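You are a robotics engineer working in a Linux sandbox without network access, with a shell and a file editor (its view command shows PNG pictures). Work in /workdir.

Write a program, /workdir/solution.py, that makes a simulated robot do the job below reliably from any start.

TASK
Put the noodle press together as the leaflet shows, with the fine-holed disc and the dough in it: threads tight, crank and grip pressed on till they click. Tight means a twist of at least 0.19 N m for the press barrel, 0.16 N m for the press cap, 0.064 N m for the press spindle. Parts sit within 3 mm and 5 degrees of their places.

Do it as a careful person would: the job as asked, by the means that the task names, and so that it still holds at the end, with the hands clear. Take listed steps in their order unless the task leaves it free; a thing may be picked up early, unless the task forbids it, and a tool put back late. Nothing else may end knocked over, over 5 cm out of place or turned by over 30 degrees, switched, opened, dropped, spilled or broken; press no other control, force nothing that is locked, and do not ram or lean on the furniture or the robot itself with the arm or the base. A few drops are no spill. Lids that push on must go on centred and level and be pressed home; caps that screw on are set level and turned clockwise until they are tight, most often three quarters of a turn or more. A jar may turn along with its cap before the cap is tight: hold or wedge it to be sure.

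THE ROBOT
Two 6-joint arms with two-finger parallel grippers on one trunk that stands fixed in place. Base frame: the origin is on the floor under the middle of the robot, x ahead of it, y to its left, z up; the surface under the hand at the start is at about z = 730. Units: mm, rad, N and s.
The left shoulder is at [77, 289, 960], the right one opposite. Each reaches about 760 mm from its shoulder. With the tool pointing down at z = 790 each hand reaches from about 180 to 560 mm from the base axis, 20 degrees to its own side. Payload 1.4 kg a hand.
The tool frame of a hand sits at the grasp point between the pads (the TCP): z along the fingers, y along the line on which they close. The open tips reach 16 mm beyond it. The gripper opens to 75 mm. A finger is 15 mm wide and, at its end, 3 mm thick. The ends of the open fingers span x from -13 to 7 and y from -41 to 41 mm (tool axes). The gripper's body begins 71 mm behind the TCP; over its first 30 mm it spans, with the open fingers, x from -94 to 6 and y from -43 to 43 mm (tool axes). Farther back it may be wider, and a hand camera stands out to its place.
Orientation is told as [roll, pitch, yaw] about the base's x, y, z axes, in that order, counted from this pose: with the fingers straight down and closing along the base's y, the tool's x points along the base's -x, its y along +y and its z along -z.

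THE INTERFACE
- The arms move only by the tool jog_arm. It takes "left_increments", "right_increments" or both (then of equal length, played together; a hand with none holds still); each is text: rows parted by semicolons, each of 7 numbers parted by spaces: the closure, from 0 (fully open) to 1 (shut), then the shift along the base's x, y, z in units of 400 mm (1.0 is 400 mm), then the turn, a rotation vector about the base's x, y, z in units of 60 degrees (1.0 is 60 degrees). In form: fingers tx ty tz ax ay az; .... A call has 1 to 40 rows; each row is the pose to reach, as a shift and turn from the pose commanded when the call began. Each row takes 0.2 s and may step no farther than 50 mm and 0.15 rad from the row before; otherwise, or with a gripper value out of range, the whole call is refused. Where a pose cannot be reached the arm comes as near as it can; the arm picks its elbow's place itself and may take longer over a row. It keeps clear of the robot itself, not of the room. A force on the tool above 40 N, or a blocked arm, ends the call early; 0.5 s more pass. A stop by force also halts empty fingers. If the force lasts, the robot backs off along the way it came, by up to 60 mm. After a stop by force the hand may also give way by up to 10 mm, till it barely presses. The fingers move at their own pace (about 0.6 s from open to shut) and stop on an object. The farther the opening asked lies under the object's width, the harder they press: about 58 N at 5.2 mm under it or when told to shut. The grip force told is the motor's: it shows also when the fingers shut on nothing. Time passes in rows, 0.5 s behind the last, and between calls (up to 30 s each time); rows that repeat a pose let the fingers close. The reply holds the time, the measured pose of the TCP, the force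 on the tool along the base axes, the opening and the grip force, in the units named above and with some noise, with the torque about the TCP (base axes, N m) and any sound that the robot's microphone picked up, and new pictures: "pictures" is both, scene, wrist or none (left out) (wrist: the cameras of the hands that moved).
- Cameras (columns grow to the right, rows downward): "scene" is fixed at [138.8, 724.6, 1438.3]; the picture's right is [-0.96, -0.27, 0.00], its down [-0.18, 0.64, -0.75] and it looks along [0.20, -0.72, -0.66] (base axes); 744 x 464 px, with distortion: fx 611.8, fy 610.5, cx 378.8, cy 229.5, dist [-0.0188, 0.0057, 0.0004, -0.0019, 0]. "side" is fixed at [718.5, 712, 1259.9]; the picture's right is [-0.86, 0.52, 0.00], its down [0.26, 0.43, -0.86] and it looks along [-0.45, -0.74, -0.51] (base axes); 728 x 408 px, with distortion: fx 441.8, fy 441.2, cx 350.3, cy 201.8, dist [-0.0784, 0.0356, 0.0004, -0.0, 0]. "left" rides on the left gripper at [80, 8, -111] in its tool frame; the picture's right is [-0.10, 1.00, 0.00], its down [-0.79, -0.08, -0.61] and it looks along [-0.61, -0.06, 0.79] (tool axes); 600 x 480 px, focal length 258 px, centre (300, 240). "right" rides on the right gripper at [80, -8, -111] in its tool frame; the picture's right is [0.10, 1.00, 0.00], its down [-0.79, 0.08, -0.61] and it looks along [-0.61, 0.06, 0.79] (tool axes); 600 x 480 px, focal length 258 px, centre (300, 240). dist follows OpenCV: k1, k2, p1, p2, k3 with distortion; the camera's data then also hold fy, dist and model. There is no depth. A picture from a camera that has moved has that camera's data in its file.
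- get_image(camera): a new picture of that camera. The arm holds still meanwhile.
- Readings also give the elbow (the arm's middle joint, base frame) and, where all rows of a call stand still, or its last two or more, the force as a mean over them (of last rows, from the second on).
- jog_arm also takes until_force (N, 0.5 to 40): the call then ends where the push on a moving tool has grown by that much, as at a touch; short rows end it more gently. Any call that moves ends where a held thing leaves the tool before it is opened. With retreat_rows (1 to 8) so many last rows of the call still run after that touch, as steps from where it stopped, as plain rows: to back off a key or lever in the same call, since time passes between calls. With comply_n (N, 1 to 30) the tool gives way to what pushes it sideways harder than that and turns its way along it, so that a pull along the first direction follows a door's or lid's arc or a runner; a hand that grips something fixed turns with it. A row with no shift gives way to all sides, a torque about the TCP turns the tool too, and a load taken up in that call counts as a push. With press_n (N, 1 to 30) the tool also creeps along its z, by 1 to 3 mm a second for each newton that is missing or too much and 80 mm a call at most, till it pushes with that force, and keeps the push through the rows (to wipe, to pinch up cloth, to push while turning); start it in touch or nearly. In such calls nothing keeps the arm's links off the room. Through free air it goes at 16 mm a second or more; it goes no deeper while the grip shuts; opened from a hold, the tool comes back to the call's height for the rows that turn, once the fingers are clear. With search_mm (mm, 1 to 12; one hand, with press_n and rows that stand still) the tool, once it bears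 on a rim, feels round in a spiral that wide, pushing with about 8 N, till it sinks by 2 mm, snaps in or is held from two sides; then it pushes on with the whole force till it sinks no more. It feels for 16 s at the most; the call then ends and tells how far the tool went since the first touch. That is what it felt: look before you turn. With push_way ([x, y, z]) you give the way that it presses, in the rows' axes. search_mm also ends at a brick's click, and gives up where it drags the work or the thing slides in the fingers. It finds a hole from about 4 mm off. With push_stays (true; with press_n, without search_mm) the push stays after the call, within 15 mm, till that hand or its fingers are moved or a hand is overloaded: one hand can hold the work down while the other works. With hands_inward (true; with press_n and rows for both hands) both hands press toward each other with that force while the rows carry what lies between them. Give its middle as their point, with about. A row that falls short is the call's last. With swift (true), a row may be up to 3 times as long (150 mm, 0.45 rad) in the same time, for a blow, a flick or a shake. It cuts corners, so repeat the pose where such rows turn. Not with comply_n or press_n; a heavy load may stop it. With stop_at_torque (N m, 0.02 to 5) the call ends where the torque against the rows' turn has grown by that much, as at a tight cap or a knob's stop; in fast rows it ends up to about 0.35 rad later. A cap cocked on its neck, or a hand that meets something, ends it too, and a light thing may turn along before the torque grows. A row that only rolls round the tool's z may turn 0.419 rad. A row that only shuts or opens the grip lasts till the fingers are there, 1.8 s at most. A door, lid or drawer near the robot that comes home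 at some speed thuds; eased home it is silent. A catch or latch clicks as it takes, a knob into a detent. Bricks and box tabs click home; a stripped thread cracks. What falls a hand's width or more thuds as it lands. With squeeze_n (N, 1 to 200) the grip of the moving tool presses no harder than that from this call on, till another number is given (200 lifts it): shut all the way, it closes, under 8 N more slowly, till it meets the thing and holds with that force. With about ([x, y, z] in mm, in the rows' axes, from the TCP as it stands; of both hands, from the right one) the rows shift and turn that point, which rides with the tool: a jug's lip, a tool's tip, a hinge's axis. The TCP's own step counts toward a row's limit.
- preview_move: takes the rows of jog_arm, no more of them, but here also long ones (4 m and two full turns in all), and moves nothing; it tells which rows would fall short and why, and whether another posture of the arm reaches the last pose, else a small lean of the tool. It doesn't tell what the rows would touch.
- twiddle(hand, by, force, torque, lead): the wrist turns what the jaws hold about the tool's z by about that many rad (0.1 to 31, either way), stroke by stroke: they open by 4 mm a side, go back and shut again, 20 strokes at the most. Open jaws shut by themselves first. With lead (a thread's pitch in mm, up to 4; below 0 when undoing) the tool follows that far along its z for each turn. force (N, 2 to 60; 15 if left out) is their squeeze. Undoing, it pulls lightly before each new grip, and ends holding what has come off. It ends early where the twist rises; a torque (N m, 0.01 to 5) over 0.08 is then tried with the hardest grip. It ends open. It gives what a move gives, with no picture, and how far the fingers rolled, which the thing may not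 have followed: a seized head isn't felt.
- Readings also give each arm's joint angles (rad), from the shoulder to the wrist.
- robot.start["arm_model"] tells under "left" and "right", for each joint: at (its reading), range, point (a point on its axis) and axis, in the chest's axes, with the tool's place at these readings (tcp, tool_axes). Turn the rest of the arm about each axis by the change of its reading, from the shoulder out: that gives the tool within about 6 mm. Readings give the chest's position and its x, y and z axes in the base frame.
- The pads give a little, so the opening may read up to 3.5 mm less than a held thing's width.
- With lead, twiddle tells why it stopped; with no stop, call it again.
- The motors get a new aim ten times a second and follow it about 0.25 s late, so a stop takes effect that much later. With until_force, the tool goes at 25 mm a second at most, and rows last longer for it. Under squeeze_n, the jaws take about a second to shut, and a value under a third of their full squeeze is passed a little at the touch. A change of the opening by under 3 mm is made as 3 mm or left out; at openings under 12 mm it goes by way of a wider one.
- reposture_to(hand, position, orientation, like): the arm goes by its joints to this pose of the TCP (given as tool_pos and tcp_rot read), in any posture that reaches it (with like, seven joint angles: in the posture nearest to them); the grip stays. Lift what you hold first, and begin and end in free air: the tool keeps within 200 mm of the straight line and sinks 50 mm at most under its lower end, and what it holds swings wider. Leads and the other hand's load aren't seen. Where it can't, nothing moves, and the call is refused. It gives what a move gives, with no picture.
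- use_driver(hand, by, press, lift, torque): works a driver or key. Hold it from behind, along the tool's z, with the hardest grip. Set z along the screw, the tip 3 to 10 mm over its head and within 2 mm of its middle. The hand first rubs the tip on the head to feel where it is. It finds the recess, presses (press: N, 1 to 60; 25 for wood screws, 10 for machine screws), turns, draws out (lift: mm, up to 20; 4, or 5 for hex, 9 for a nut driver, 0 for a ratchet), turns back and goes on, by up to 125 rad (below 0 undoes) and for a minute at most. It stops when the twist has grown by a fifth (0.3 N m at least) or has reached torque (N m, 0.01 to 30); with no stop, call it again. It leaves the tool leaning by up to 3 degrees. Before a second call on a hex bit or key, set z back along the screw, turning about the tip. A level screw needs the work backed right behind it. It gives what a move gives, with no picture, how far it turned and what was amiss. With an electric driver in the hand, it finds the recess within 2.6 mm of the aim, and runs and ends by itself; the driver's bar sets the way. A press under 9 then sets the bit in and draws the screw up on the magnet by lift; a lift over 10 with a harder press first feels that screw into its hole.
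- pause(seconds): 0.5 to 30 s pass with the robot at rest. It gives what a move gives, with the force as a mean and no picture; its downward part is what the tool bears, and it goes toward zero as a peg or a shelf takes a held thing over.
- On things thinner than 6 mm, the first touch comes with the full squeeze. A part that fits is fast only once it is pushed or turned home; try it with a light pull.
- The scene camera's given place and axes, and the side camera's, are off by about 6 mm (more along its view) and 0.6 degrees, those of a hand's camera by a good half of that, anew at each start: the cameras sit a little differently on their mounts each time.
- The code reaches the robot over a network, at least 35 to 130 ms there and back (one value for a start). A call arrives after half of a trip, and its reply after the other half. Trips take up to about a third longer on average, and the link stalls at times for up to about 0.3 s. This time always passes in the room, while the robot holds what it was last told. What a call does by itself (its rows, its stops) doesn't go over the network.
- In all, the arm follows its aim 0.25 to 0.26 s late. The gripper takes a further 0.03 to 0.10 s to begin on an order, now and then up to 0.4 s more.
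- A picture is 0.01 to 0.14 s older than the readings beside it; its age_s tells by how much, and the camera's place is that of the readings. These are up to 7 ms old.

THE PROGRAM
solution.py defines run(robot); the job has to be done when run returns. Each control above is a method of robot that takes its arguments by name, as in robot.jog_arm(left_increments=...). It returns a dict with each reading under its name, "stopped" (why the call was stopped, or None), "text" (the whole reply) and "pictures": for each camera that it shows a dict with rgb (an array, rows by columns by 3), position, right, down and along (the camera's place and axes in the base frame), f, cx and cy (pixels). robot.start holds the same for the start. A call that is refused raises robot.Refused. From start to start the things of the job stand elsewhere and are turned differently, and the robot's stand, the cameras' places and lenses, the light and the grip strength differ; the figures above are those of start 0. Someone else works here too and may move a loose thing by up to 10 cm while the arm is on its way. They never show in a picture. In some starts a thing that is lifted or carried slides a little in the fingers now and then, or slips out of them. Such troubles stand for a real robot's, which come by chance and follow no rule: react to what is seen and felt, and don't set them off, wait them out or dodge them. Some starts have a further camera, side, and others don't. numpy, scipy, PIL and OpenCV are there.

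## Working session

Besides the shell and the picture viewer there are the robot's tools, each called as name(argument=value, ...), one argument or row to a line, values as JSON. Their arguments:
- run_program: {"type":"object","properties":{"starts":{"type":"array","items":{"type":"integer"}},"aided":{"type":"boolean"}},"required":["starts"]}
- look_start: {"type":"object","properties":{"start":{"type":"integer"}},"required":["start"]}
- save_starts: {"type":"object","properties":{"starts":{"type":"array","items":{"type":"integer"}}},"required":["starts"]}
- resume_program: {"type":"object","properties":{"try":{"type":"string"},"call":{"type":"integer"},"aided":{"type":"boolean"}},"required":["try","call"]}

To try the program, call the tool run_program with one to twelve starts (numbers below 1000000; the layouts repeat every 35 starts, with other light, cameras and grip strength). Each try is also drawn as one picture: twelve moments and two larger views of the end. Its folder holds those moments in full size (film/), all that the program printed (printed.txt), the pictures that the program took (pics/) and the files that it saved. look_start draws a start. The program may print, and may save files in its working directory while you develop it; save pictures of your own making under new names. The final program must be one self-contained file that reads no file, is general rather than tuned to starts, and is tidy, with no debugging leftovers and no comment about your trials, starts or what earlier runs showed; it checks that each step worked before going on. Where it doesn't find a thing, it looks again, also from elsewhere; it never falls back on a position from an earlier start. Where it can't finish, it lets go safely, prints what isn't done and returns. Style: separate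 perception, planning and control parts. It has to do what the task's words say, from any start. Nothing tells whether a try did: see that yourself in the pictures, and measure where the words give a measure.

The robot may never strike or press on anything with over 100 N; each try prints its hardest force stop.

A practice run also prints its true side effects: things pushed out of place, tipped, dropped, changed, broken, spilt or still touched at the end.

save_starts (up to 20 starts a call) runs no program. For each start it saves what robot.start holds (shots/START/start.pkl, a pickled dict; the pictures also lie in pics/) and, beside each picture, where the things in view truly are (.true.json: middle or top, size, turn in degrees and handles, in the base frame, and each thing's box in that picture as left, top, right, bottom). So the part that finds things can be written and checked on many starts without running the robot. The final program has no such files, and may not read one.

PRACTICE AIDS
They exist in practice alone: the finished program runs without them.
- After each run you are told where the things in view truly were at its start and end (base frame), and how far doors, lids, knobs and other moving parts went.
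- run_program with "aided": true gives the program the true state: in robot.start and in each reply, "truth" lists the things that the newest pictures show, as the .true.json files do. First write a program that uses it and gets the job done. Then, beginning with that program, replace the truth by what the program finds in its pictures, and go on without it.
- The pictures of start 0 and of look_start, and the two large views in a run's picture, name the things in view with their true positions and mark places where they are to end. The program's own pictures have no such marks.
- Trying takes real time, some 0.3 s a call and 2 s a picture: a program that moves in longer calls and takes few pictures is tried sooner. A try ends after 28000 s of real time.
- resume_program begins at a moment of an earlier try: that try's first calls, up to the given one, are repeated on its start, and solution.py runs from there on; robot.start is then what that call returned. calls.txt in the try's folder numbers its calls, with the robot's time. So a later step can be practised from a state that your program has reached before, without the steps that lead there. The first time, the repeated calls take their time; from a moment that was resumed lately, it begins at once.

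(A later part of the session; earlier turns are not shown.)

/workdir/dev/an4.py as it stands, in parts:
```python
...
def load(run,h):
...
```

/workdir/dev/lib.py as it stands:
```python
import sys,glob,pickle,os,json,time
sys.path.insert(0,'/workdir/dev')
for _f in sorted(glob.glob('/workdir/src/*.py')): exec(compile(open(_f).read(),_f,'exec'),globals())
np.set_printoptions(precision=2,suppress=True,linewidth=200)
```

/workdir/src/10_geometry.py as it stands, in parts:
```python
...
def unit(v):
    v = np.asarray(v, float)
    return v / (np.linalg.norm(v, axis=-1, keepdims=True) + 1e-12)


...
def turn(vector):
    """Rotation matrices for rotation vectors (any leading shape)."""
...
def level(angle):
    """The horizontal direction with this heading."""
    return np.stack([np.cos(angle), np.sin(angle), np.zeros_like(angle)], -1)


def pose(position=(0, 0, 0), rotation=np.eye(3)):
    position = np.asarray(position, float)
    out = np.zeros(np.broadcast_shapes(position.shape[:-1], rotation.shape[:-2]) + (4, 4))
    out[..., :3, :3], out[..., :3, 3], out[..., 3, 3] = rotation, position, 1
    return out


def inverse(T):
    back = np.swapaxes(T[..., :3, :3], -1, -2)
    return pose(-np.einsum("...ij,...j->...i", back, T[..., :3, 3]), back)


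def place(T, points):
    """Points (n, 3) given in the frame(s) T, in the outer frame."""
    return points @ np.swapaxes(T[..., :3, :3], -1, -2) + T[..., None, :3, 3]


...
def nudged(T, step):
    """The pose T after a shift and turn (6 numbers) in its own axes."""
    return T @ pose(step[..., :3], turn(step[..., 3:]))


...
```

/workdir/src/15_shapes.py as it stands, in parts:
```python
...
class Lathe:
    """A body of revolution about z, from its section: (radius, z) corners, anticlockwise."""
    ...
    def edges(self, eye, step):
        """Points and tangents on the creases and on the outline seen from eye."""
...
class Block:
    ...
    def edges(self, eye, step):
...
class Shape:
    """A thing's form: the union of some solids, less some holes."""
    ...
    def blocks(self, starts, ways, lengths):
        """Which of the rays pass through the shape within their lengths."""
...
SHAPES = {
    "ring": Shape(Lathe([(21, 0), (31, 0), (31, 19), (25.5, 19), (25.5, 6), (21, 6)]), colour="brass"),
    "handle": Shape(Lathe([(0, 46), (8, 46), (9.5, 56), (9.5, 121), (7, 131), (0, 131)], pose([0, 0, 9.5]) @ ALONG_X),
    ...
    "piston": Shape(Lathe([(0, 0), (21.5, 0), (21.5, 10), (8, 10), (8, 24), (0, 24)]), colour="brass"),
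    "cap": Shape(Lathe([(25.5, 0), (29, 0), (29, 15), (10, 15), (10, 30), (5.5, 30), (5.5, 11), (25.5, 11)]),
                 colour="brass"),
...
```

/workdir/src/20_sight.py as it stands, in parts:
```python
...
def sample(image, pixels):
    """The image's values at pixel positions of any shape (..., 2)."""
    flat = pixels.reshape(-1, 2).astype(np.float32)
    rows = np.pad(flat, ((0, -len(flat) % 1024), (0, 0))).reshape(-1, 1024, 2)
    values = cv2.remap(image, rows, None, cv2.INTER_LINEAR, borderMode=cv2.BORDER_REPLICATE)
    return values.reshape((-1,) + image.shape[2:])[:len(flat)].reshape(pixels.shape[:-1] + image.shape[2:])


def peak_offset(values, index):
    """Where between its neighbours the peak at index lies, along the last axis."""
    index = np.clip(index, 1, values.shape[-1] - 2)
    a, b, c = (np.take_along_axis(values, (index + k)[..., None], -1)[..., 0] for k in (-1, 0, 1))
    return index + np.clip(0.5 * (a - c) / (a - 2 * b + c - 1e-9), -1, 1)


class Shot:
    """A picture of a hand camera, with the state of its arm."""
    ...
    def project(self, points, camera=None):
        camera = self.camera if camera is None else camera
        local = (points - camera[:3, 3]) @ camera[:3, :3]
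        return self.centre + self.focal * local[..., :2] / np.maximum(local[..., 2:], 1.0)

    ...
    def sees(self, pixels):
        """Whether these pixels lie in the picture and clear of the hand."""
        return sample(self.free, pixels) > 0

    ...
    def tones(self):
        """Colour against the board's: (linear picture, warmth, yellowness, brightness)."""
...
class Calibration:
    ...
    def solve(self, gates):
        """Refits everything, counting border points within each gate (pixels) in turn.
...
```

```bash
cd /workdir && cat dev/collect1.py; cat solution.py | tail -80; ls runs/006_start0/pics | head -60; cat shots/0/pics/000_scene.true.json | head -60
```

```text
import numpy as np, cv2, pickle, time
from scipy.spatial.transform import Rotation as Rot
DOWN=np.diag([-1.,1.,-1.])
def rpy2R(r): return Rot.from_euler('xyz',r).as_matrix()@DOWN
class Arm:
    def __init__(s,start,side):
        m=start['arm_model'][side]; s.idx=[0,1,3,4,5,6]
        s.at=np.array(m['at'])[s.idx]; s.rng=np.array(m['range'])[s.idx]
        o=np.array(start['chest position'])
        s.pt=np.array(m['point'])[s.idx]+o; s.ax=np.array(m['axis'])[s.idx]; s.ax/=np.linalg.norm(s.ax,axis=1)[:,None]
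        s.tcp=np.array(m['tcp'])+o; s.R0=np.array(m['tool_axes']).T
    def fk(s,q,jac=False):
        R=np.eye(3); t=np.zeros(3); A=[];P=[]
        for i in range(6):
            A.append(R@s.ax[i]); P.append(R@s.pt[i]+t)
            Ri=Rot.from_rotvec(s.ax[i]*(q[i]-s.at[i])).as_matrix()
            t=t+R@(s.pt[i]-Ri@s.pt[i]); R=R@Ri
        p=R@s.tcp+t; Rt=R@s.R0
        if not jac: return p,Rt
        A=np.array(A);P=np.array(P)
        return p,Rt,np.vstack([np.cross(A,p-P).T,A.T]),P
    def ik(s,p,R,q0=None):
        q=s.at.copy() if q0 is None else np.array(q0,float)
        for it in range(60):
            pp,RR,J,_=s.fk(q,True)
            e=np.r_[p-pp,200*Rot.from_matrix(R@RR.T).as_rotvec()]
            if np.linalg.norm(e)<0.05: break
            J=J.copy(); J[3:]*=200
            dq=np.linalg.solve(J.T@J+25*np.eye(6),J.T@e)
            dq*=min(1,0.3/np.abs(dq).max())
            q=np.clip(q+dq,s.rng[:,0]+0.08,s.rng[:,1]-0.08)
        return q,np.linalg.norm(e)
def run(robot):
    s=robot.start; log=[]
    arm={h:Arm(s,h) for h in('left','right')}
    cmd={h:[np.array(s[h+'_tool_pos']),rpy2R(s[h+'_tcp_rot'])] for h in('left','right')}
    def keep(kind,h,r):
        d={k:v for k,v in r.items() if k!='pictures'}
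        d['pictures']={k:{a:(b if a!='rgb' else cv2.imencode('.png',b[:,:,::-1])[1]) for a,b in v.items()} for k,v in r.get('pictures',{}).items()}
        d['kind']=kind; d['hand']=h; d['cmd']={k:list(v) for k,v in cmd.items()}; d['wall']=time.time(); log.append(d)
    keep('start',None,s)
    def repo(h,p,rpy):
        r=robot.reposture_to(hand=h,position=list(map(float,p)),orientation=list(map(float,np.radians(rpy)))); cmd[h]=[np.array(p,float),rpy2R(np.radians(rpy))]; keep('repo',h,r); print(r['text'][-300:])
    def move(h,p,rpy,g=0.0,pic='wrist',hold=3):
        p0,R0=cmd[h]; R=rpy2R(np.radians(rpy)); p=np.array(p,float)
        rv=Rot.from_matrix(R@R0.T).as_rotvec()
        n=int(max(np.linalg.norm(p-p0)/35,np.linalg.norm(rv)/0.13))+1
        rows=[[g,*((p-p0)*min(1,k/n)/400),*(rv*min(1,k/n)/np.radians(60))] for k in range(1,n+hold+1)]
        r=robot.jog_arm(**{h+'_increments':';'.join(' '.join('%.6f'%v for v in x) for x in rows)},pictures=pic)
        cmd[h]=[p,R]; keep('move',h,r)
        if r['stopped'] or 'short' in r['text']: print('STOP',r['stopped'],[l for l in r['text'].split('\n') if 'short' in l]); repo(h,p,rpy)
        return r
    rng=np.random.default_rng(1)
    repo('left',[250,380,960],[0,0,0])
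    for h,sg in(('right',-1),('left',1)):
        repo(h,[300,sg*200,930],[0,0,0])
        n=0
        while n<36:
            p=[rng.uniform(230,520),sg*rng.uniform(-40,330),rng.uniform(890,990)]
            az=np.degrees(np.arctan2(p[1]-sg*300,p[0]-60))
            rpy=[rng.uniform(-15,15),rng.uniform(-35,12),az+rng.uniform(-70,70)] if n%2 else [0,0,az+rng.uniform(-70,70)]
            if arm[h].ik(np.array(p),rpy2R(np.radians(rpy)))[1]>0.1: continue
            move(h,p,rpy); n+=1
        p=np.array([330,sg*120,900.])
        move(h,p,[0,0,0])
        for ax in range(3):
            for d in (2,2,2,2,4,-2,-2,-2,-2,-2,-2,-4,-4,4,4):
                p[ax]+=d; move(h,p,[0,0,0],pic='wrist' if (h=='right' and abs(d)==4) else 'none')
        print(robot.preview_move(**{h+'_increments':'0 1 0 0 0 0 0'}))
        repo(h,[250,sg*380,960],[0,0,0])
    pickle.dump(log,open('log.pkl','wb'))
DOWN=np.diag([-1.,1.,-1.])
def rpy2R(r): return Rot.from_euler('xyz',r).as_matrix()@DOWN
class Arm:
    def __init__(s,start,side):
        m=start['arm_model'][side]; s.idx=[0,1,3,4,5,6]
        s.at=np.array(m['at'])[s.idx]; s.rng=np.array(m['range'])[s.idx]
        o=np.array(start['chest position'])
        s.pt=np.array(m['point'])[s.idx]+o; s.ax=np.array(m['axis'])[s.idx]; s.ax/=np.linalg.norm(s.ax,axis=1)[:,None]
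        s.tcp=np.array(m['tcp'])+o; s.R0=np.array(m['tool_axes']).T
    def fk(s,q,jac=False):
        R=np.eye(3); t=np.zeros(3); A=[];P=[]
        for i in range(6):
            A.append(R@s.ax[i]); P.append(R@s.pt[i]+t)
            Ri=Rot.from_rotvec(s.ax[i]*(q[i]-s.at[i])).as_matrix()
            t=t+R@(s.pt[i]-Ri@s.pt[i]); R=R@Ri
        p=R@s.tcp+t; Rt=R@s.R0
        if not jac: return p,Rt
        A=np.array(A);P=np.array(P)
        return p,Rt,np.vstack([np.cross(A,p-P).T,A.T]),P
    def ik(s,p,R,q0=None):
        q=s.at.copy() if q0 is None else np.array(q0,float)
        for it in range(60):
            pp,RR,J,_=s.fk(q,True)
            e=np.r_[p-pp,200*Rot.from_matrix(R@RR.T).as_rotvec()]
            if np.linalg.norm(e)<0.05: break
            J=J.copy(); J[3:]*=200
            dq=np.linalg.solve(J.T@J+25*np.eye(6),J.T@e)
            dq*=min(1,0.3/np.abs(dq).max())
            q=np.clip(q+dq,s.rng[:,0]+0.08,s.rng[:,1]-0.08)
        return q,np.linalg.norm(e)
def run(robot):
    s=robot.start; log=[]
    arm={h:Arm(s,h) for h in('left','right')}
    cmd={h:[np.array(s[h+'_tool_pos']),rpy2R(s[h+'_tcp_rot'])] for h in('left','right')}
    def keep(kind,h,r):
        d={k:v for k,v in r.items() if k!='pictures'}
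        d['pictures']={k:{a:(b if a!='rgb' else cv2.imencode('.png',b[:,:,::-1])[1]) for a,b in v.items()} for k,v in r.get('pictures',{}).items()}
        d['kind']=kind; d['hand']=h; d['cmd']={k:list(v) for k,v in cmd.items()}; d['wall']=time.time(); log.append(d)
    keep('start',None,s)
    def repo(h,p,rpy):
        r=robot.reposture_to(hand=h,position=list(map(float,p)),orientation=list(map(float,np.radians(rpy)))); cmd[h]=[np.array(p,float),rpy2R(np.radians(rpy))]; keep('repo',h,r)
    def move(h,p,rpy,g=0.0,pic='wrist',hold=3):
        p0,R0=cmd[h]; R=rpy2R(np.radians(rpy)); p=np.array(p,float)
        rv=Rot.from_matrix(R@R0.T).as_rotvec()
        n=int(max(np.linalg.norm(p-p0)/35,np.linalg.norm(rv)/0.13))+1
        rows=[[g,*((p-p0)*min(1,k/n)/400),*(rv*min(1,k/n)/np.radians(60))] for k in range(1,n+hold+1)]
        r=robot.jog_arm(**{h+'_increments':';'.join(' '.join('%.6f'%v for v in x) for x in rows)},pictures=pic)
        cmd[h]=[p,R]; keep('move',h,r)
        if r['stopped'] or 'short' in r['text']: print('STOP',r['stopped'],[l for l in r['text'].split('\n') if 'short' in l]); repo(h,p,rpy)
        return r
    def mv(h,p,rpy,**k):
        e=arm[h].ik(np.array(p,float),rpy2R(np.radians(rpy)))[1]
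        if e>0.1: print('unreachable',h,p,rpy); return
        try: return move(h,p,rpy,**k)
        except robot.Refused as x: print(x)
    repo('left',[250,250,960],[0,0,0]); repo('right',[300,-200,960],[0,0,0])
    mv('right',[300,-170,880],[0,0,0])
    mv('left',[300,40,950],[0,-70,-65]); mv('left',[320,20,1010],[0,-75,-70])
    mv('right',[300,-170,880],[0,0,90],pic='none'); mv('left',[280,60,950],[0,-70,-65])
    mv('right',[300,-170,880],[0,0,-80],pic='none'); mv('left',[280,60,950],[0,-70,-65])
    mv('left',[250,330,960],[0,0,0])
    mv('right',[400,-220,900],[0,0,0])
    for g in (0,.25,.5,.75,1): mv('right',[400,-220,900],[0,0,0],g=g,hold=6)
    for p,rpy in [([409,-90,790],[0,0,0]),([415,-90,790],[0,-30,0]),([415,-90,790],[0,0,80]),([470,-31,790],[0,-10,10]),([470,-31,790],[0,0,110]),([470,-31,800],[0,-35,10]),
        ([330,0,850],[0,0,0]),([290,0,830],[0,0,54]),([290,0,830],[0,0,130]),([260,-92,830],[0,0,90]),([240,-92,800],[0,0,120]),([300,-150,850],[0,0,60]),
        ([349,-365,800],[0,0,0]),([365,-365,810],[0,-35,0]),([349,-365,800],[0,0,-90]),([349,-365,900],[0,0,0]),([459,-360,890],[0,0,0]),([459,-360,885],[0,-40,0]),([420,-360,850],[0,-50,0]),([350,-360,950],[0,0,0]),([300,-300,900],[0,0,0])]:
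        mv('right',p,rpy)
    P=[]
    def prev(h,p,rpy):
        p0,R0=cmd[h]; R=rpy2R(np.radians(rpy)); p=np.array(p,float)
        rv=Rot.from_matrix(R@R0.T).as_rotvec()
        a=np.array([320,p[1],p[2]]); rows=[[0,*((a-p0)/400),*(rv/np.radians(60))],[0,*((p-p0)/400),*(rv/np.radians(60))]]
        t=robot.preview_move(**{h+'_increments':';'.join(' '.join('%.6f'%v for v in x) for x in rows)})['text']
        P.append((h,p,rpy,t))
    for z in (750,790,830,870,910,960):
        for y,yaw,pit in ((-100,0,0),(-100,90,0),(-100,140,0),(-100,0,-40),(0,0,0),(0,90,0),(-300,0,0),(-300,90,0),(-450,0,0)):
            prev('right',[100,y,z],[0,pit,yaw])
    for p,rpy in [([279,185,790],[0,0,0]),([290,185,790],[0,-35,-50]),([384,268,800],[0,0,0]),([390,268,800],[0,-35,0]),([440,226,870],[0,-20,0]),([495,226,850],[0,-10,0]),([470,226,850],[0,-45,0]),([300,226,950],[0,0,0])]:
        mv('left',p,rpy)
    pickle.dump(log,open('log.pkl','wb')); pickle.dump(P,open('prev.pkl','wb'))
000_left.json
000_left.png
000_right.json
000_right.png
000_scene.json
000_scene.png
000_side.json
000_side.png
003_right.json
003_right.png
004_left.json
004_left.png
006_left.json
006_left.png
009_left.json
009_left.png
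012_left.json
012_left.png
013_left.json
013_left.png
015_right.json
015_right.png
016_right.json
016_right.png
018_right.json
018_right.png
019_right.json
019_right.png
020_right.json
020_right.png
022_right.json
022_right.png
023_right.json
023_right.png
024_right.json
024_right.png
026_right.json
026_right.png
027_right.json
027_right.png
029_right.json
029_right.png
030_right.json
030_right.png
032_right.json
032_right.png
033_right.json
033_right.png
034_right.json
034_right.png
036_right.json
036_right.png
037_right.json
037_right.png
039_right.json
039_right.png
041_right.json
041_right.png
042_right.json
042_right.png
{"time_s": 0.0, "things": [{"name": "fine-holed disc", "centre": [279.0, 185.0, 753.0], "size": [49.0, 49.0, 2.0], "yaw": -90.0, "tilt": 0, "foot_top_z": [752.0, 754.0], "box": [362, 306, 396, 334]}, {"name": "dough roll", "centre": [495.0, 226.0, 783.0], "size": [41.0, 41.0, 82.0], "yaw": -161.0, "tilt": 0, "foot_top_z": [742.0, 824.0], "box": [205, 267, 242, 324]}, {"name": "press piston", "centre": [384.0, 268.0, 754.0], "size": [43.0, 43.0, 24.0], "yaw": 86.0, "tilt": 0, "foot_top_z": [742.0, 766.0], "box": [274, 337, 305, 366]}, {"name": "press barrel", "centre": [290.0, 0.0, 767.0], "size": [50.0, 50.0, 110.0], "yaw": 54.0, "tilt": 90, "foot_top_z": [742.0, 792.0], "box": [369, 200, 436, 258]}, {"name": "press cap", "centre": [209.0, -92.0, 757.0], "size": [58.0, 58.0, 30.0], "yaw": 25.0, "tilt": 0, "foot_top_z": [742.0, 772.0], "box": [442, 196, 477, 225]}, {"name": "press spindle", "centre": [459.0, -360.0, 801.0], "size": [22.0, 22.0, 119.0], "yaw": -90.0, "tilt": 0, "foot_top_z": [742.0, 861.0], "box": [359, 64, 370, 92]}, {"name": "press crank", "centre": [349.0, -365.0, 764.0], "size": [69.0, 19.0, 28.0], "yaw": -90.0, "tilt": 0, "foot_top_z":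 [750.0, 778.0], "box": [408, 98, 423, 126]}, {"name": "wooden crank grip", "centre": [472.0, -31.0, 753.0], "size": [23.0, 23.0, 35.0], "yaw": 129.0, "tilt": 88, "foot_top_z": [741.0, 765.0], "box": [297, 194, 313, 214]}, {"name": "star disc", "centre": [279.0, 100.0, 753.0], "size": [49.0, 49.0, 2.0], "yaw": -90.0, "tilt": 0, "foot_top_z": [752.0, 754.0], "box": [378, 267, 409, 291]}, {"name": "blue parts board", "centre": [369.0, -70.0, 753.0], "size": [860.0, 360.0, 47.0], "yaw": -90.0, "tilt": 0, "foot_top_z": [730.0, 777.0], "box": [148, 85, 488, 453]}, {"name": "press ring", "centre": [409.0, -40.0, 751.0], "size": [162.0, 62.0, 19.0], "yaw": -90.0, "tilt": 0, "foot_top_z": [742.0, 761.0], "box": [322, 178, 367, 241]}, {"name": "ribbon disc", "centre": [279.0, 270.0, 753.0], "size": [49.0, 48.0, 2.0], "yaw": -90.0, "tilt": 0, "foot_top_z": [752.0, 754.0], "box": [344, 352, 380, 384]}, {"name": "noodle press leaflet", "centre": [701.0, 155.0, 863.0], "size": [420.0, 193.0, 265.0], "yaw": -88.0, "tilt": 0, "foot_top_z": [730.0, 995.0], "box": [-4, 47, 239, 379]}]}
```

View /workdir/start0/pics/000_scene.png

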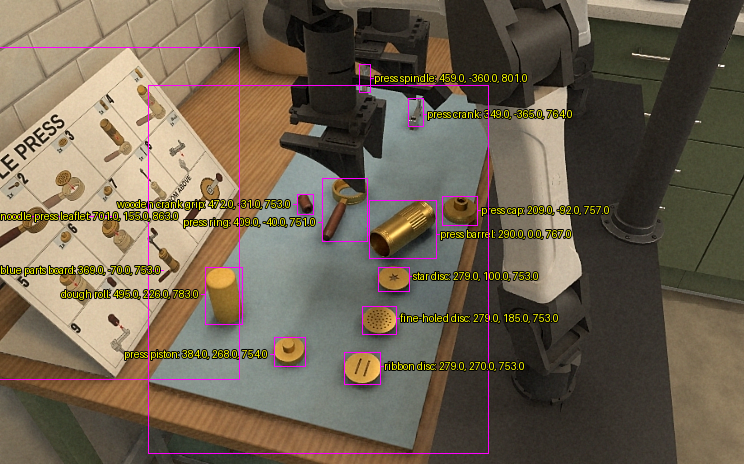

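```bash
cd /workdir && cat > dev/m1.py <<'EOF'
from lib import *
D,board,errors=pickle.load(open('dev/s006.pkl','rb'))
S={}
for k,v in D.items():
    s=Shot.__new__(Shot); s.__dict__.update(v); S[k]=s
def crop(s,P,half=45,sc=5,rot=True):
    c=s.project(np.array([P],float))[0]; d=np.linalg.norm(s.camera[:3,3]-P); h=half*s.focal/((np.array(P)-s.camera[:3,3])@s.camera[:3,2])
    k=half*sc/h
    M=np.array([[k,0,half*sc-k*c[0]],[0,k,half*sc-k*c[1]]])
    if rot: M=np.array([[-1,0,2*half*sc],[0,-1,2*half*sc]])@np.vstack([M,[0,0,1]])
    return cv2.warpAffine(s.rgb[:,:,::-1].copy(),M,(2*half*sc,2*half*sc),flags=cv2.INTER_CUBIC),M
def grid(ims,cols,out='dev/v/a.jpg'):
    ims=list(ims)
    while len(ims)%cols: ims.append(np.zeros_like(ims[0]))
    cv2.imwrite(out,np.vstack([np.hstack(ims[k:k+cols]) for k in range(0,len(ims),cols)]),[1,92])
if __name__=='__main__':
    print(board,sorted(S))
    ims=[]
    for ks,P,h,sc in (((17,18,19),(409,-75,751),60,4),((23,24,25),(290,0,767),80,3),((26,27,28),(209,-92,757),40,6)):
        for k in ks: ims.append(crop(S[k],P,h,sc)[0])
    grid(ims,3)
EOF
python3 dev/m1.py
```

```text
[359.49 -72.8   -0.01] [3, 4, 5, 7, 9, 10, 11, 12, 13, 14, 15, 16, 17, 18, 19, 20, 21, 22, 23, 24, 25, 26, 27, 28, 29, 30, 31, 32, 33, 34, 35, 36, 37, 38, 39, 40, 41, 42, 43, 44, 45]
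```

View /workdir/dev/v/a.jpg

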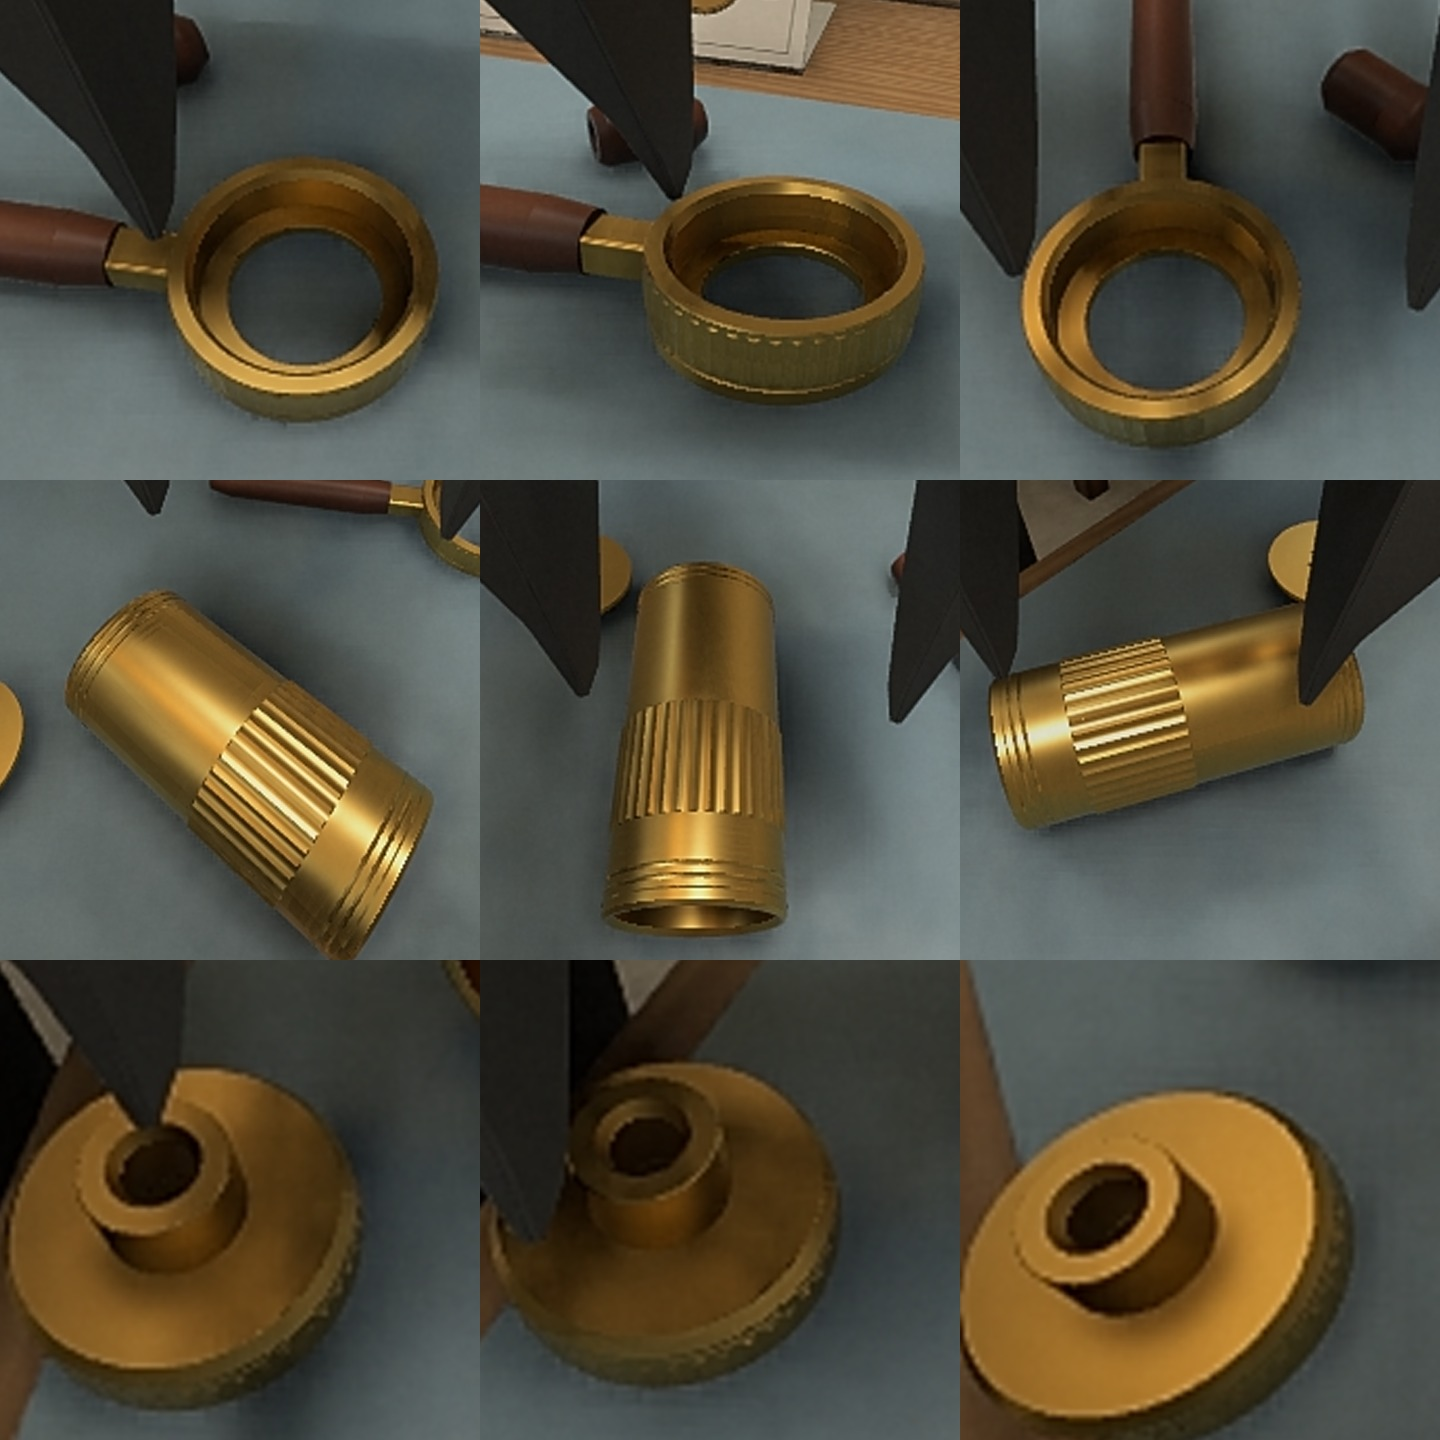

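```bash
cd /workdir && cat > src/25_fit.py <<'EOF'
# =============================================================================
# Perception: fitting shapes to the edges in pictures
# =============================================================================

@dataclass
class Belief:
    """Where a shape is thought to be; spread is the doubt in shift and turn along the axes of pivot."""

    shape: Shape
    pose: np.ndarray
    spread: np.ndarray
    pivot: np.ndarray = None
    match: float = 0.0
    seen: float = 0.0
    doubt: np.ndarray = None
    step: np.ndarray = field(default_factory=lambda: np.zeros(6))

    def __post_init__(self):
        self.spread = np.array(self.spread, float)
        self.pivot = self.pose if self.pivot is None else self.pivot
        self.offset = inverse(self.pivot) @ self.pose

    def advance(self, step):
        self.step = self.step + step
        self.pose = nudged(self.pivot, self.step) @ self.offset


class EdgeTrace:
    """A shape's edges in one shot, and the picture's edges that lie near them."""

    CHOICES = 4

    def __init__(self, belief, shot, camera, screens, reach):
        eye = place(inverse(belief.pose), camera[None, :3, 3])[0]
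        pitch = np.clip(3.0 * np.linalg.norm(eye - belief.shape.middle) / shot.focal, 1.0, 4.0)
        points, normals, outline = belief.shape.edges(eye, pitch)
        points, normals = place(belief.pose, points), normals @ belief.pose[:3, :3].T
        pixels = shot.project(points, camera)
        across = unit(shot.project(points + 0.1 * normals, camera) - pixels)
        keep = shot.sees(pixels) & ((points - camera[:3, 3]) @ camera[:3, 2] > 20)
        for shape, where in screens:
            local = place(inverse(where), np.vstack([camera[:3, 3], points[keep]]))
            ways = local[1:] - local[0]
            keep[keep] = ~shape.blocks(np.tile(local[0], (len(ways), 1)), unit(ways), np.linalg.norm(ways, axis=1) - 1)
        self.share = keep.mean() if len(keep) else 0.0
        self.points, self.pixels, self.across, self.outline = points[keep], pixels[keep], across[keep], outline[keep]
        if keep.any():
            self._find_edges(shot, reach)

    def _find_edges(self, shot, reach):
        steps = np.arange(-reach - 1, reach + 1.1, 0.5)
        line = self.pixels[:, None] + steps[:, None] * self.across[:, None]
        along = self.across[:, None, ::-1] * [-1, 1]
        colours = np.mean([sample(shot.tones[0], line + k * along) for k in (-1.3, 0, 1.3)], 0)
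        light = colours.mean(-1)
        scale = ndimage.uniform_filter1d(light, 7, axis=1) + 0.25
        hue = np.gradient(colours[..., 0] - colours[..., 2], 0.5, axis=1) / scale
        shade = np.gradient(light, 0.5, axis=1) / scale
        contrast = np.where(self.outline[:, None], np.hypot(np.where(hue < 0, hue, 0.3 * hue), 0.5 * shade),
                            np.hypot(0.5 * hue, shade))
        peaks = np.zeros_like(contrast)
        inner = contrast[:, 1:-1]
        peaks[:, 1:-1] = inner * (inner >= contrast[:, :-2]) * (inner > contrast[:, 2:]) * shot.sees(line[:, 1:-1])
        best = np.argsort(-peaks, 1)[:, :self.CHOICES]
        strength = np.take_along_axis(peaks, best, 1) ** 2
        self.strength = strength / (strength + np.where(self.outline, 0.08, 0.05)[:, None] ** 2)
        self.offsets = steps[0] + 0.5 * np.stack([peak_offset(contrast, index) for index in best.T], 1)

    def slopes(self, shot, camera, pivot):
        """How far each point moves across its edge (pixels) for a shift and turn of the shape about pivot."""
        local = (self.points - camera[:3, 3]) @ camera[:3, :3]
        pull = np.c_[self.across, -np.sum(self.across * local[:, :2], 1) / local[:, 2]] * (shot.focal / local[:, 2:])
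        pull = pull @ camera[:3, :3].T
        return np.c_[pull @ pivot[:3, :3], np.cross(self.points - pivot[:3, 3], pull) @ pivot[:3, :3]]

    def agreement(self, moved, blur):
        """For each point: how surely an edge lies near it, and how far off (pixels)."""
        apart = self.offsets - moved[:, None]
        likely = self.strength * np.exp(-0.5 * (apart / blur) ** 2)
        total = likely.sum(1)
        return total / (total + 0.15), np.sum(likely * apart, 1) / (total + 1e-9)


def fit_shapes(beliefs, shots, reaches=(7, 3, 2), screens=(), shakes=None):
    """Moves the beliefs till their edges lie on those in the shots.

    shakes gives each shot's doubt (mm) about its camera's place; screens are (shape, pose) that hide
    things. Each belief gets its match (share of its edges found), seen (share of them in view) and doubt.
    """
    shakes = np.zeros(len(shots)) if shakes is None else np.broadcast_to(shakes, len(shots))
    spread = np.concatenate([b.spread for b in beliefs] + [np.repeat([1.0, 0.004], 3) * s for s in shakes]) + 1e-7
    state = np.zeros(len(spread))
    first_shot = 6 * len(beliefs)
    for reach in reaches:
        traces = []
        for k, shot in enumerate(shots):
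            camera = nudged(shot.camera, state[first_shot + 6 * k:][:6])
            for i, belief in enumerate(beliefs):
                others = list(screens) + [(b.shape, b.pose) for b in beliefs if b is not belief]
                trace = EdgeTrace(belief, shot, camera, others, reach)
                if len(trace.points):
                    slopes = np.c_[trace.slopes(shot, camera, nudged(belief.pivot, belief.step)), -trace.slopes(shot, camera, camera)]
                    traces.append((belief, trace, slopes, np.r_[6 * i:6 * i + 6, first_shot + 6 * k + np.arange(6)]))
        step = np.zeros(len(spread))
        for blur in np.geomspace(reach / 2, max(0.5, reach / 7), 8):
            normal, pull = np.diag(spread ** -2.0), -(state + step) / spread ** 2
            for _, trace, slopes, index in traces:
                sure, apart = trace.agreement(slopes @ step[index], blur)
                weights = sure * np.where(trace.outline, 1.0, 0.5) / (1.5 ** 2 + blur ** 2)
                normal[np.ix_(index, index)] += slopes.T @ (slopes * weights[:, None])
                pull[index] += slopes.T @ (weights * apart)
            step += np.linalg.solve(normal * spread * spread[:, None], pull * spread) * spread
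        state += step
        for i, belief in enumerate(beliefs):
            belief.advance(step[6 * i:6 * i + 6])
    covariance = np.linalg.inv(normal * spread * spread[:, None]) * spread * spread[:, None]
    for i, belief in enumerate(beliefs):
        mine = [(trace, trace.agreement(slopes @ step[index], 0.7)[0]) for b, trace, slopes, index in traces if b is belief]
        weights = np.concatenate([np.where(trace.outline, 1.0, 0.3) for trace, _ in mine] + [[1e-6]])
        belief.match = float(weights @ np.concatenate([sure for _, sure in mine] + [[0]]) / weights.sum() / 0.87)
        belief.seen = max([trace.share for trace, _ in mine], default=0.0)
        belief.doubt = np.sqrt(np.diag(covariance)[6 * i:6 * i + 6])
    return [nudged(shot.camera, state[first_shot + 6 * k:][:6]) for k, shot in enumerate(shots)]
EOF
cat > dev/m2.py <<'EOF'
from m1 import *
def overlay(s,bs,cam=None,half=45,sc=5,P=None,screens=()):
    cam=s.camera if cam is None else cam
    P=place(bs[0].pose,bs[0].shape.middle[None])[0] if P is None else P
    im,M=crop(s,P,half,sc)
    for b in bs:
        t=EdgeTrace(b,s,cam,list(screens)+[(o.shape,o.pose) for o in bs if o is not b],2)
        if not len(t.points): continue
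        for p,o in zip(t.pixels@M[:,:2].T+M[:,2],t.outline):
            cv2.circle(im,(int(p[0]*16),int(p[1]*16)),18,(0,255,0) if o else (255,0,255),-1,cv2.LINE_AA,4)
    return im
B=pose([*board[:2],0],turn(board[2]*Z))@pose([-369,70,0])
def W(p): return place(B,np.array([p],float))[0]
def lying(c,yaw,h):  # x up, z along yaw
    a=level(np.array(yaw)); R=np.array([Z,np.cross(a,Z),a]).T
    return pose(np.array(c)-a*h/2,R)
UP=[6,6,1,.01,.01,.1]; LY=[1,6,6,.15,.02,0]
def cases():
  return {'ring':((17,18,19),pose(W([409,-90,742]),turn(np.pi/2*Z)),UP,60,4),
   'barrel':((23,24,25),lying(W([290,0,767]),np.radians(54+180),110),LY,80,3),
   'cap':((26,27,28),pose(W([209,-92,742])),UP,40,6),
   'grip':((20,21,22),lying(W([472,-31,753]),np.radians(129+180),35),[1,6,6,.15,.06,0],30,8),
   'crank':((29,30,31),pose(W([349,-340,750]),turn(-np.pi/2*Z)),UP,48,5),
   'spindle':((33,34,35),pose(W([459,-360,742])),UP,80,3),
   'disc':((38,39),pose(W([279,185,752])),UP,40,6),
   'piston':((40,41),pose(W([384,268,742])),UP,40,6),
   'dough':((42,43,44),pose(W([495,226,742])),UP,60,4)}
if __name__=='__main__':
    ims=[]
    for n in sys.argv[1:]:
        ks,T,sp,h,sc=cases()[n]; b=Belief(SHAPES[n],T,sp); t=time.time()
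        cams=fit_shapes([b],[S[k] for k in ks],(12,6,3,2),shakes=1.0)
        print(n,b.step,b.match,b.seen,b.doubt,time.time()-t,[round(gap(c,S[k].camera)[0],1) for c,k in zip(cams,ks)])
        r=[overlay(S[k],[b],c,h,sc) for k,c in zip(ks,cams)]; ims+=r+[r[0]*0]*(3-len(r))
    grid(ims,3)
EOF
python3 dev/m2.py grip crank spindle
```

```text
grip [-0.84 -1.79 -0.74 -0.01  0.03  0.  ] 0.7056486923896109 1.0 [0.66 0.81 0.72 0.01 0.01 0.  ] 0.11549663543701172 [0.8, 0.8, 0.8]
crank [-0.06  1.61  0.25 -0.01  0.01 -0.01] 0.6729510809343567 1.0 [0.71 0.71 0.65 0.01 0.01 0.01] 0.17703604698181152 [0.6, 0.6, 0.8]
spindle [ 1.14 -0.13 -0.86  0.    0.   -0.03] 0.5734068115963641 1.0 [1.31 0.8  0.67 0.   0.01 0.04] 0.1531071662902832 [0.4, 0.3, 0.3]
```

View /workdir/dev/v/a.jpg

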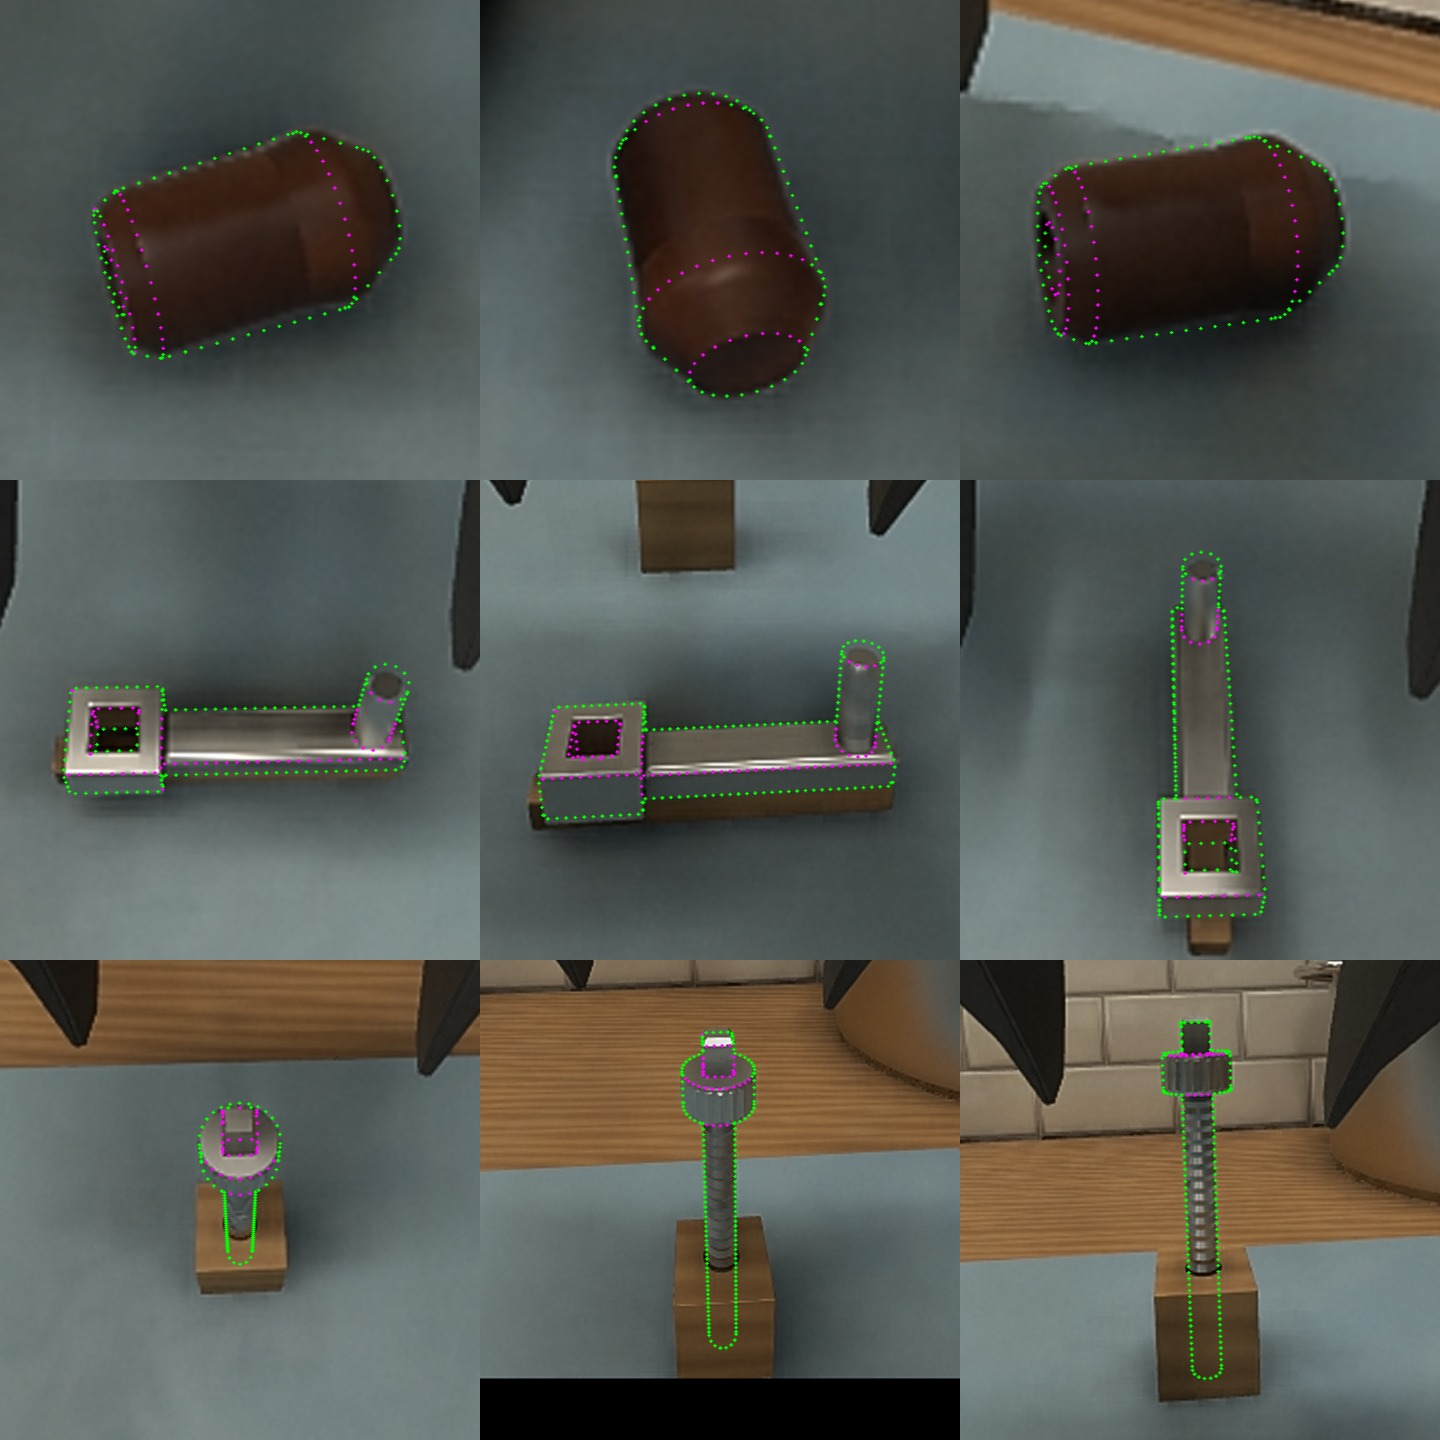

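```bash
cd /workdir && python3 dev/m2.py disc piston dough
```

```text
disc [ 0.93 -1.07  0.54 -0.   -0.    0.01] 0.9441847552810815 1.0 [0.84 0.86 0.68 0.01 0.01 0.1 ] 0.06670570373535156 [0.4, 0.3]
piston [ 4.04 -0.58 -0.84  0.   -0.   -0.01] 0.8225901068760737 1.0 [0.91 0.86 0.71 0.01 0.01 0.09] 0.08089375495910645 [1.1, 0.3]
dough [ 5.38 -0.18 -2.45  0.   -0.02  0.08] 0.8570882128713585 1.0 [0.77 0.8  0.6  0.   0.   0.08] 0.13826560974121094 [1.5, 1.4, 0.6]
```

View /workdir/dev/v/a.jpg

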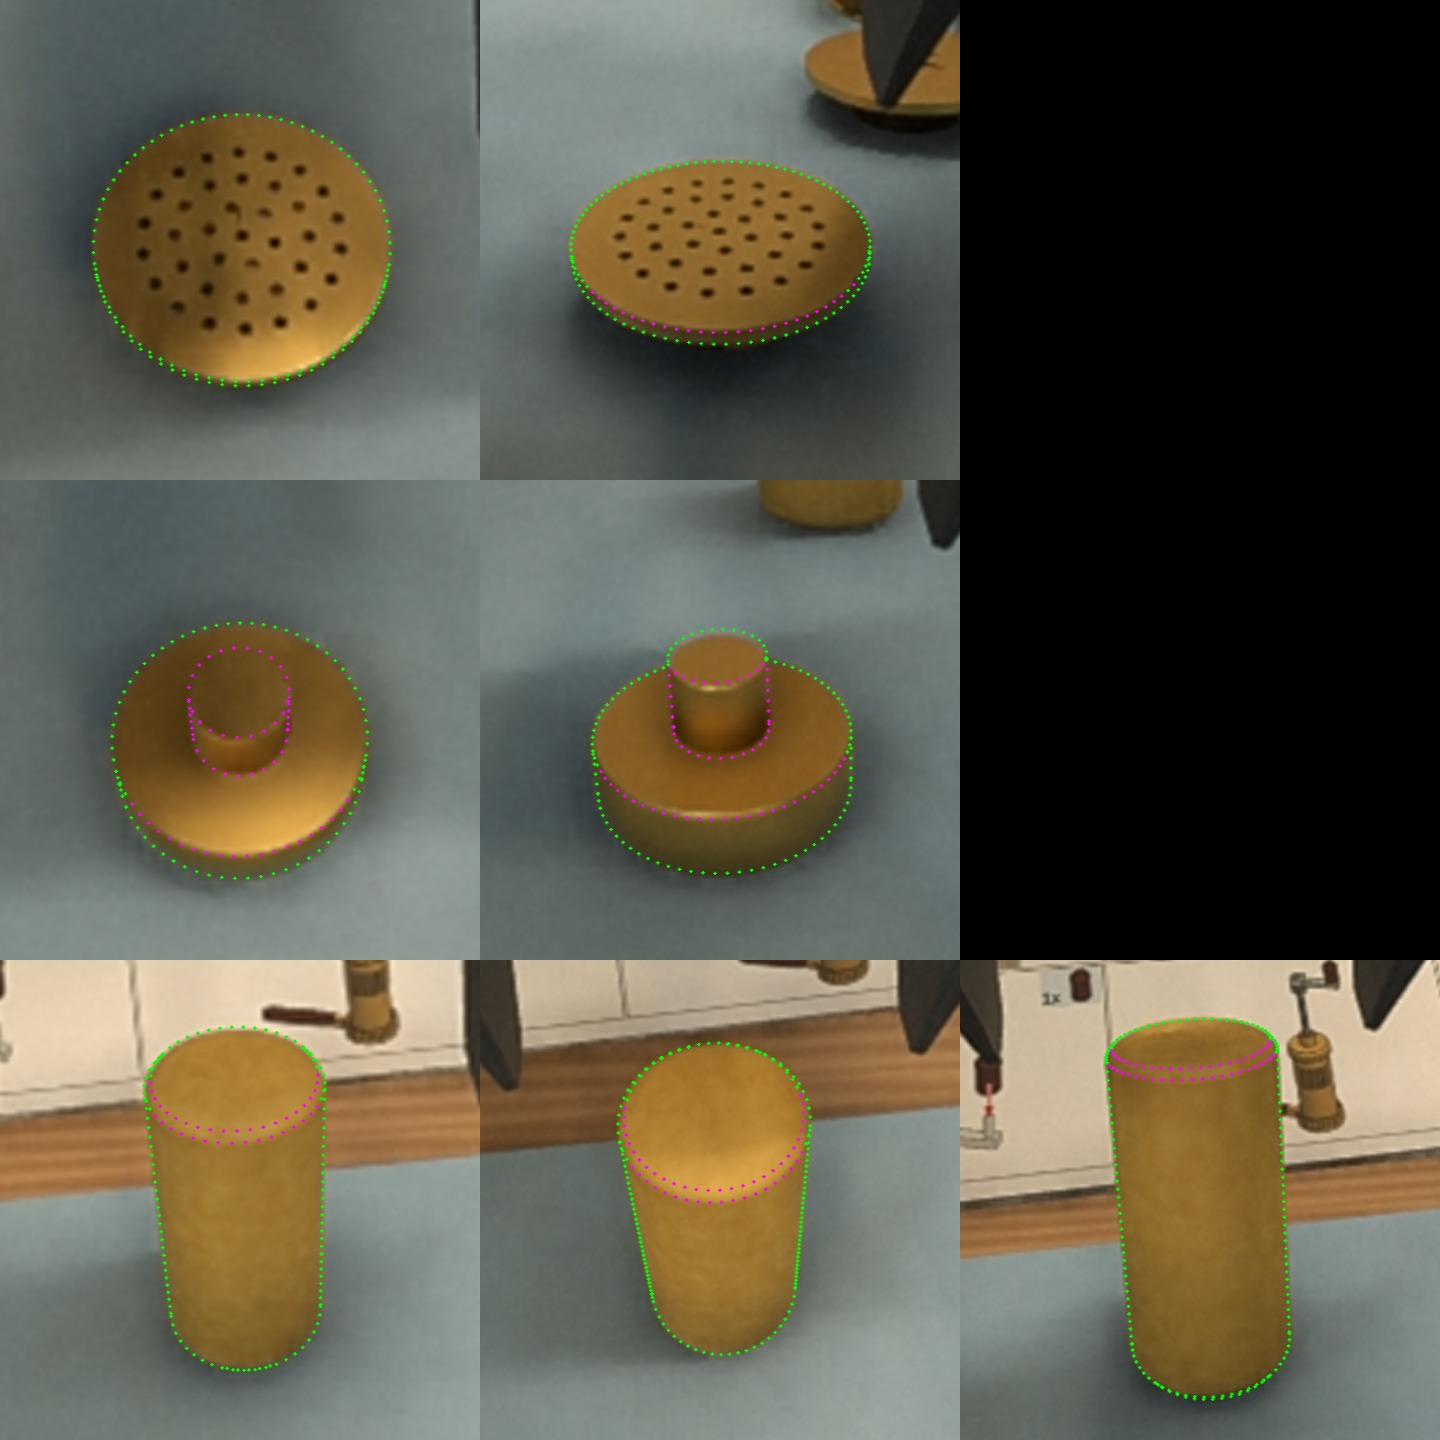

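```bash
cd /workdir && python3 - <<'EOF'
import re
s=open('src/15_shapes.py').read()
s=s.replace('"ring": Shape(Lathe([(21, 0), (31, 0), (31, 19), (25.5, 19), (25.5, 6), (21, 6)]), colour="brass"),','"ring": Shape(Lathe([(20, 0), (30, 0), (30, 3), (31, 4), (31, 18), (30, 19), (27, 19), (25.3, 17), (25.3, 4), (20, 4)]), colour="brass"),')
s=s.replace('Lathe([(25.5, 0), (29, 0), (29, 15), (10, 15), (10, 30), (5.5, 30), (5.5, 11), (25.5, 11)])','Lathe([(25.5, 0), (29, 0), (29, 14), (27, 16), (11, 16), (11, 30), (7, 30), (5.3, 28), (5.3, 11), (25.5, 11)])')
open('src/15_shapes.py','w').write(s)
EOF
python3 dev/m2.py ring barrel cap
```

```text
ring [-0.47  0.4   0.83 -0.   -0.   -0.03] 0.7783331949927879 0.991304347826087 [0.69 0.68 0.55 0.   0.   0.07] 0.14917612075805664 [0.7, 0.4, 0.9]
barrel [-0.52  5.86  0.87  0.12  0.01 -0.  ] 0.8539679653994977 1.0 [0.58 0.75 0.71 0.   0.01 0.  ] 0.11107730865478516 [0.5, 0.1, 0.3]
cap [-0.4  -1.53 -0.3   0.01  0.    0.03] 0.7583559231461864 1.0 [0.8  0.81 0.67 0.01 0.01 0.04] 0.12563276290893555 [0.2, 0.2, 0.2]
```

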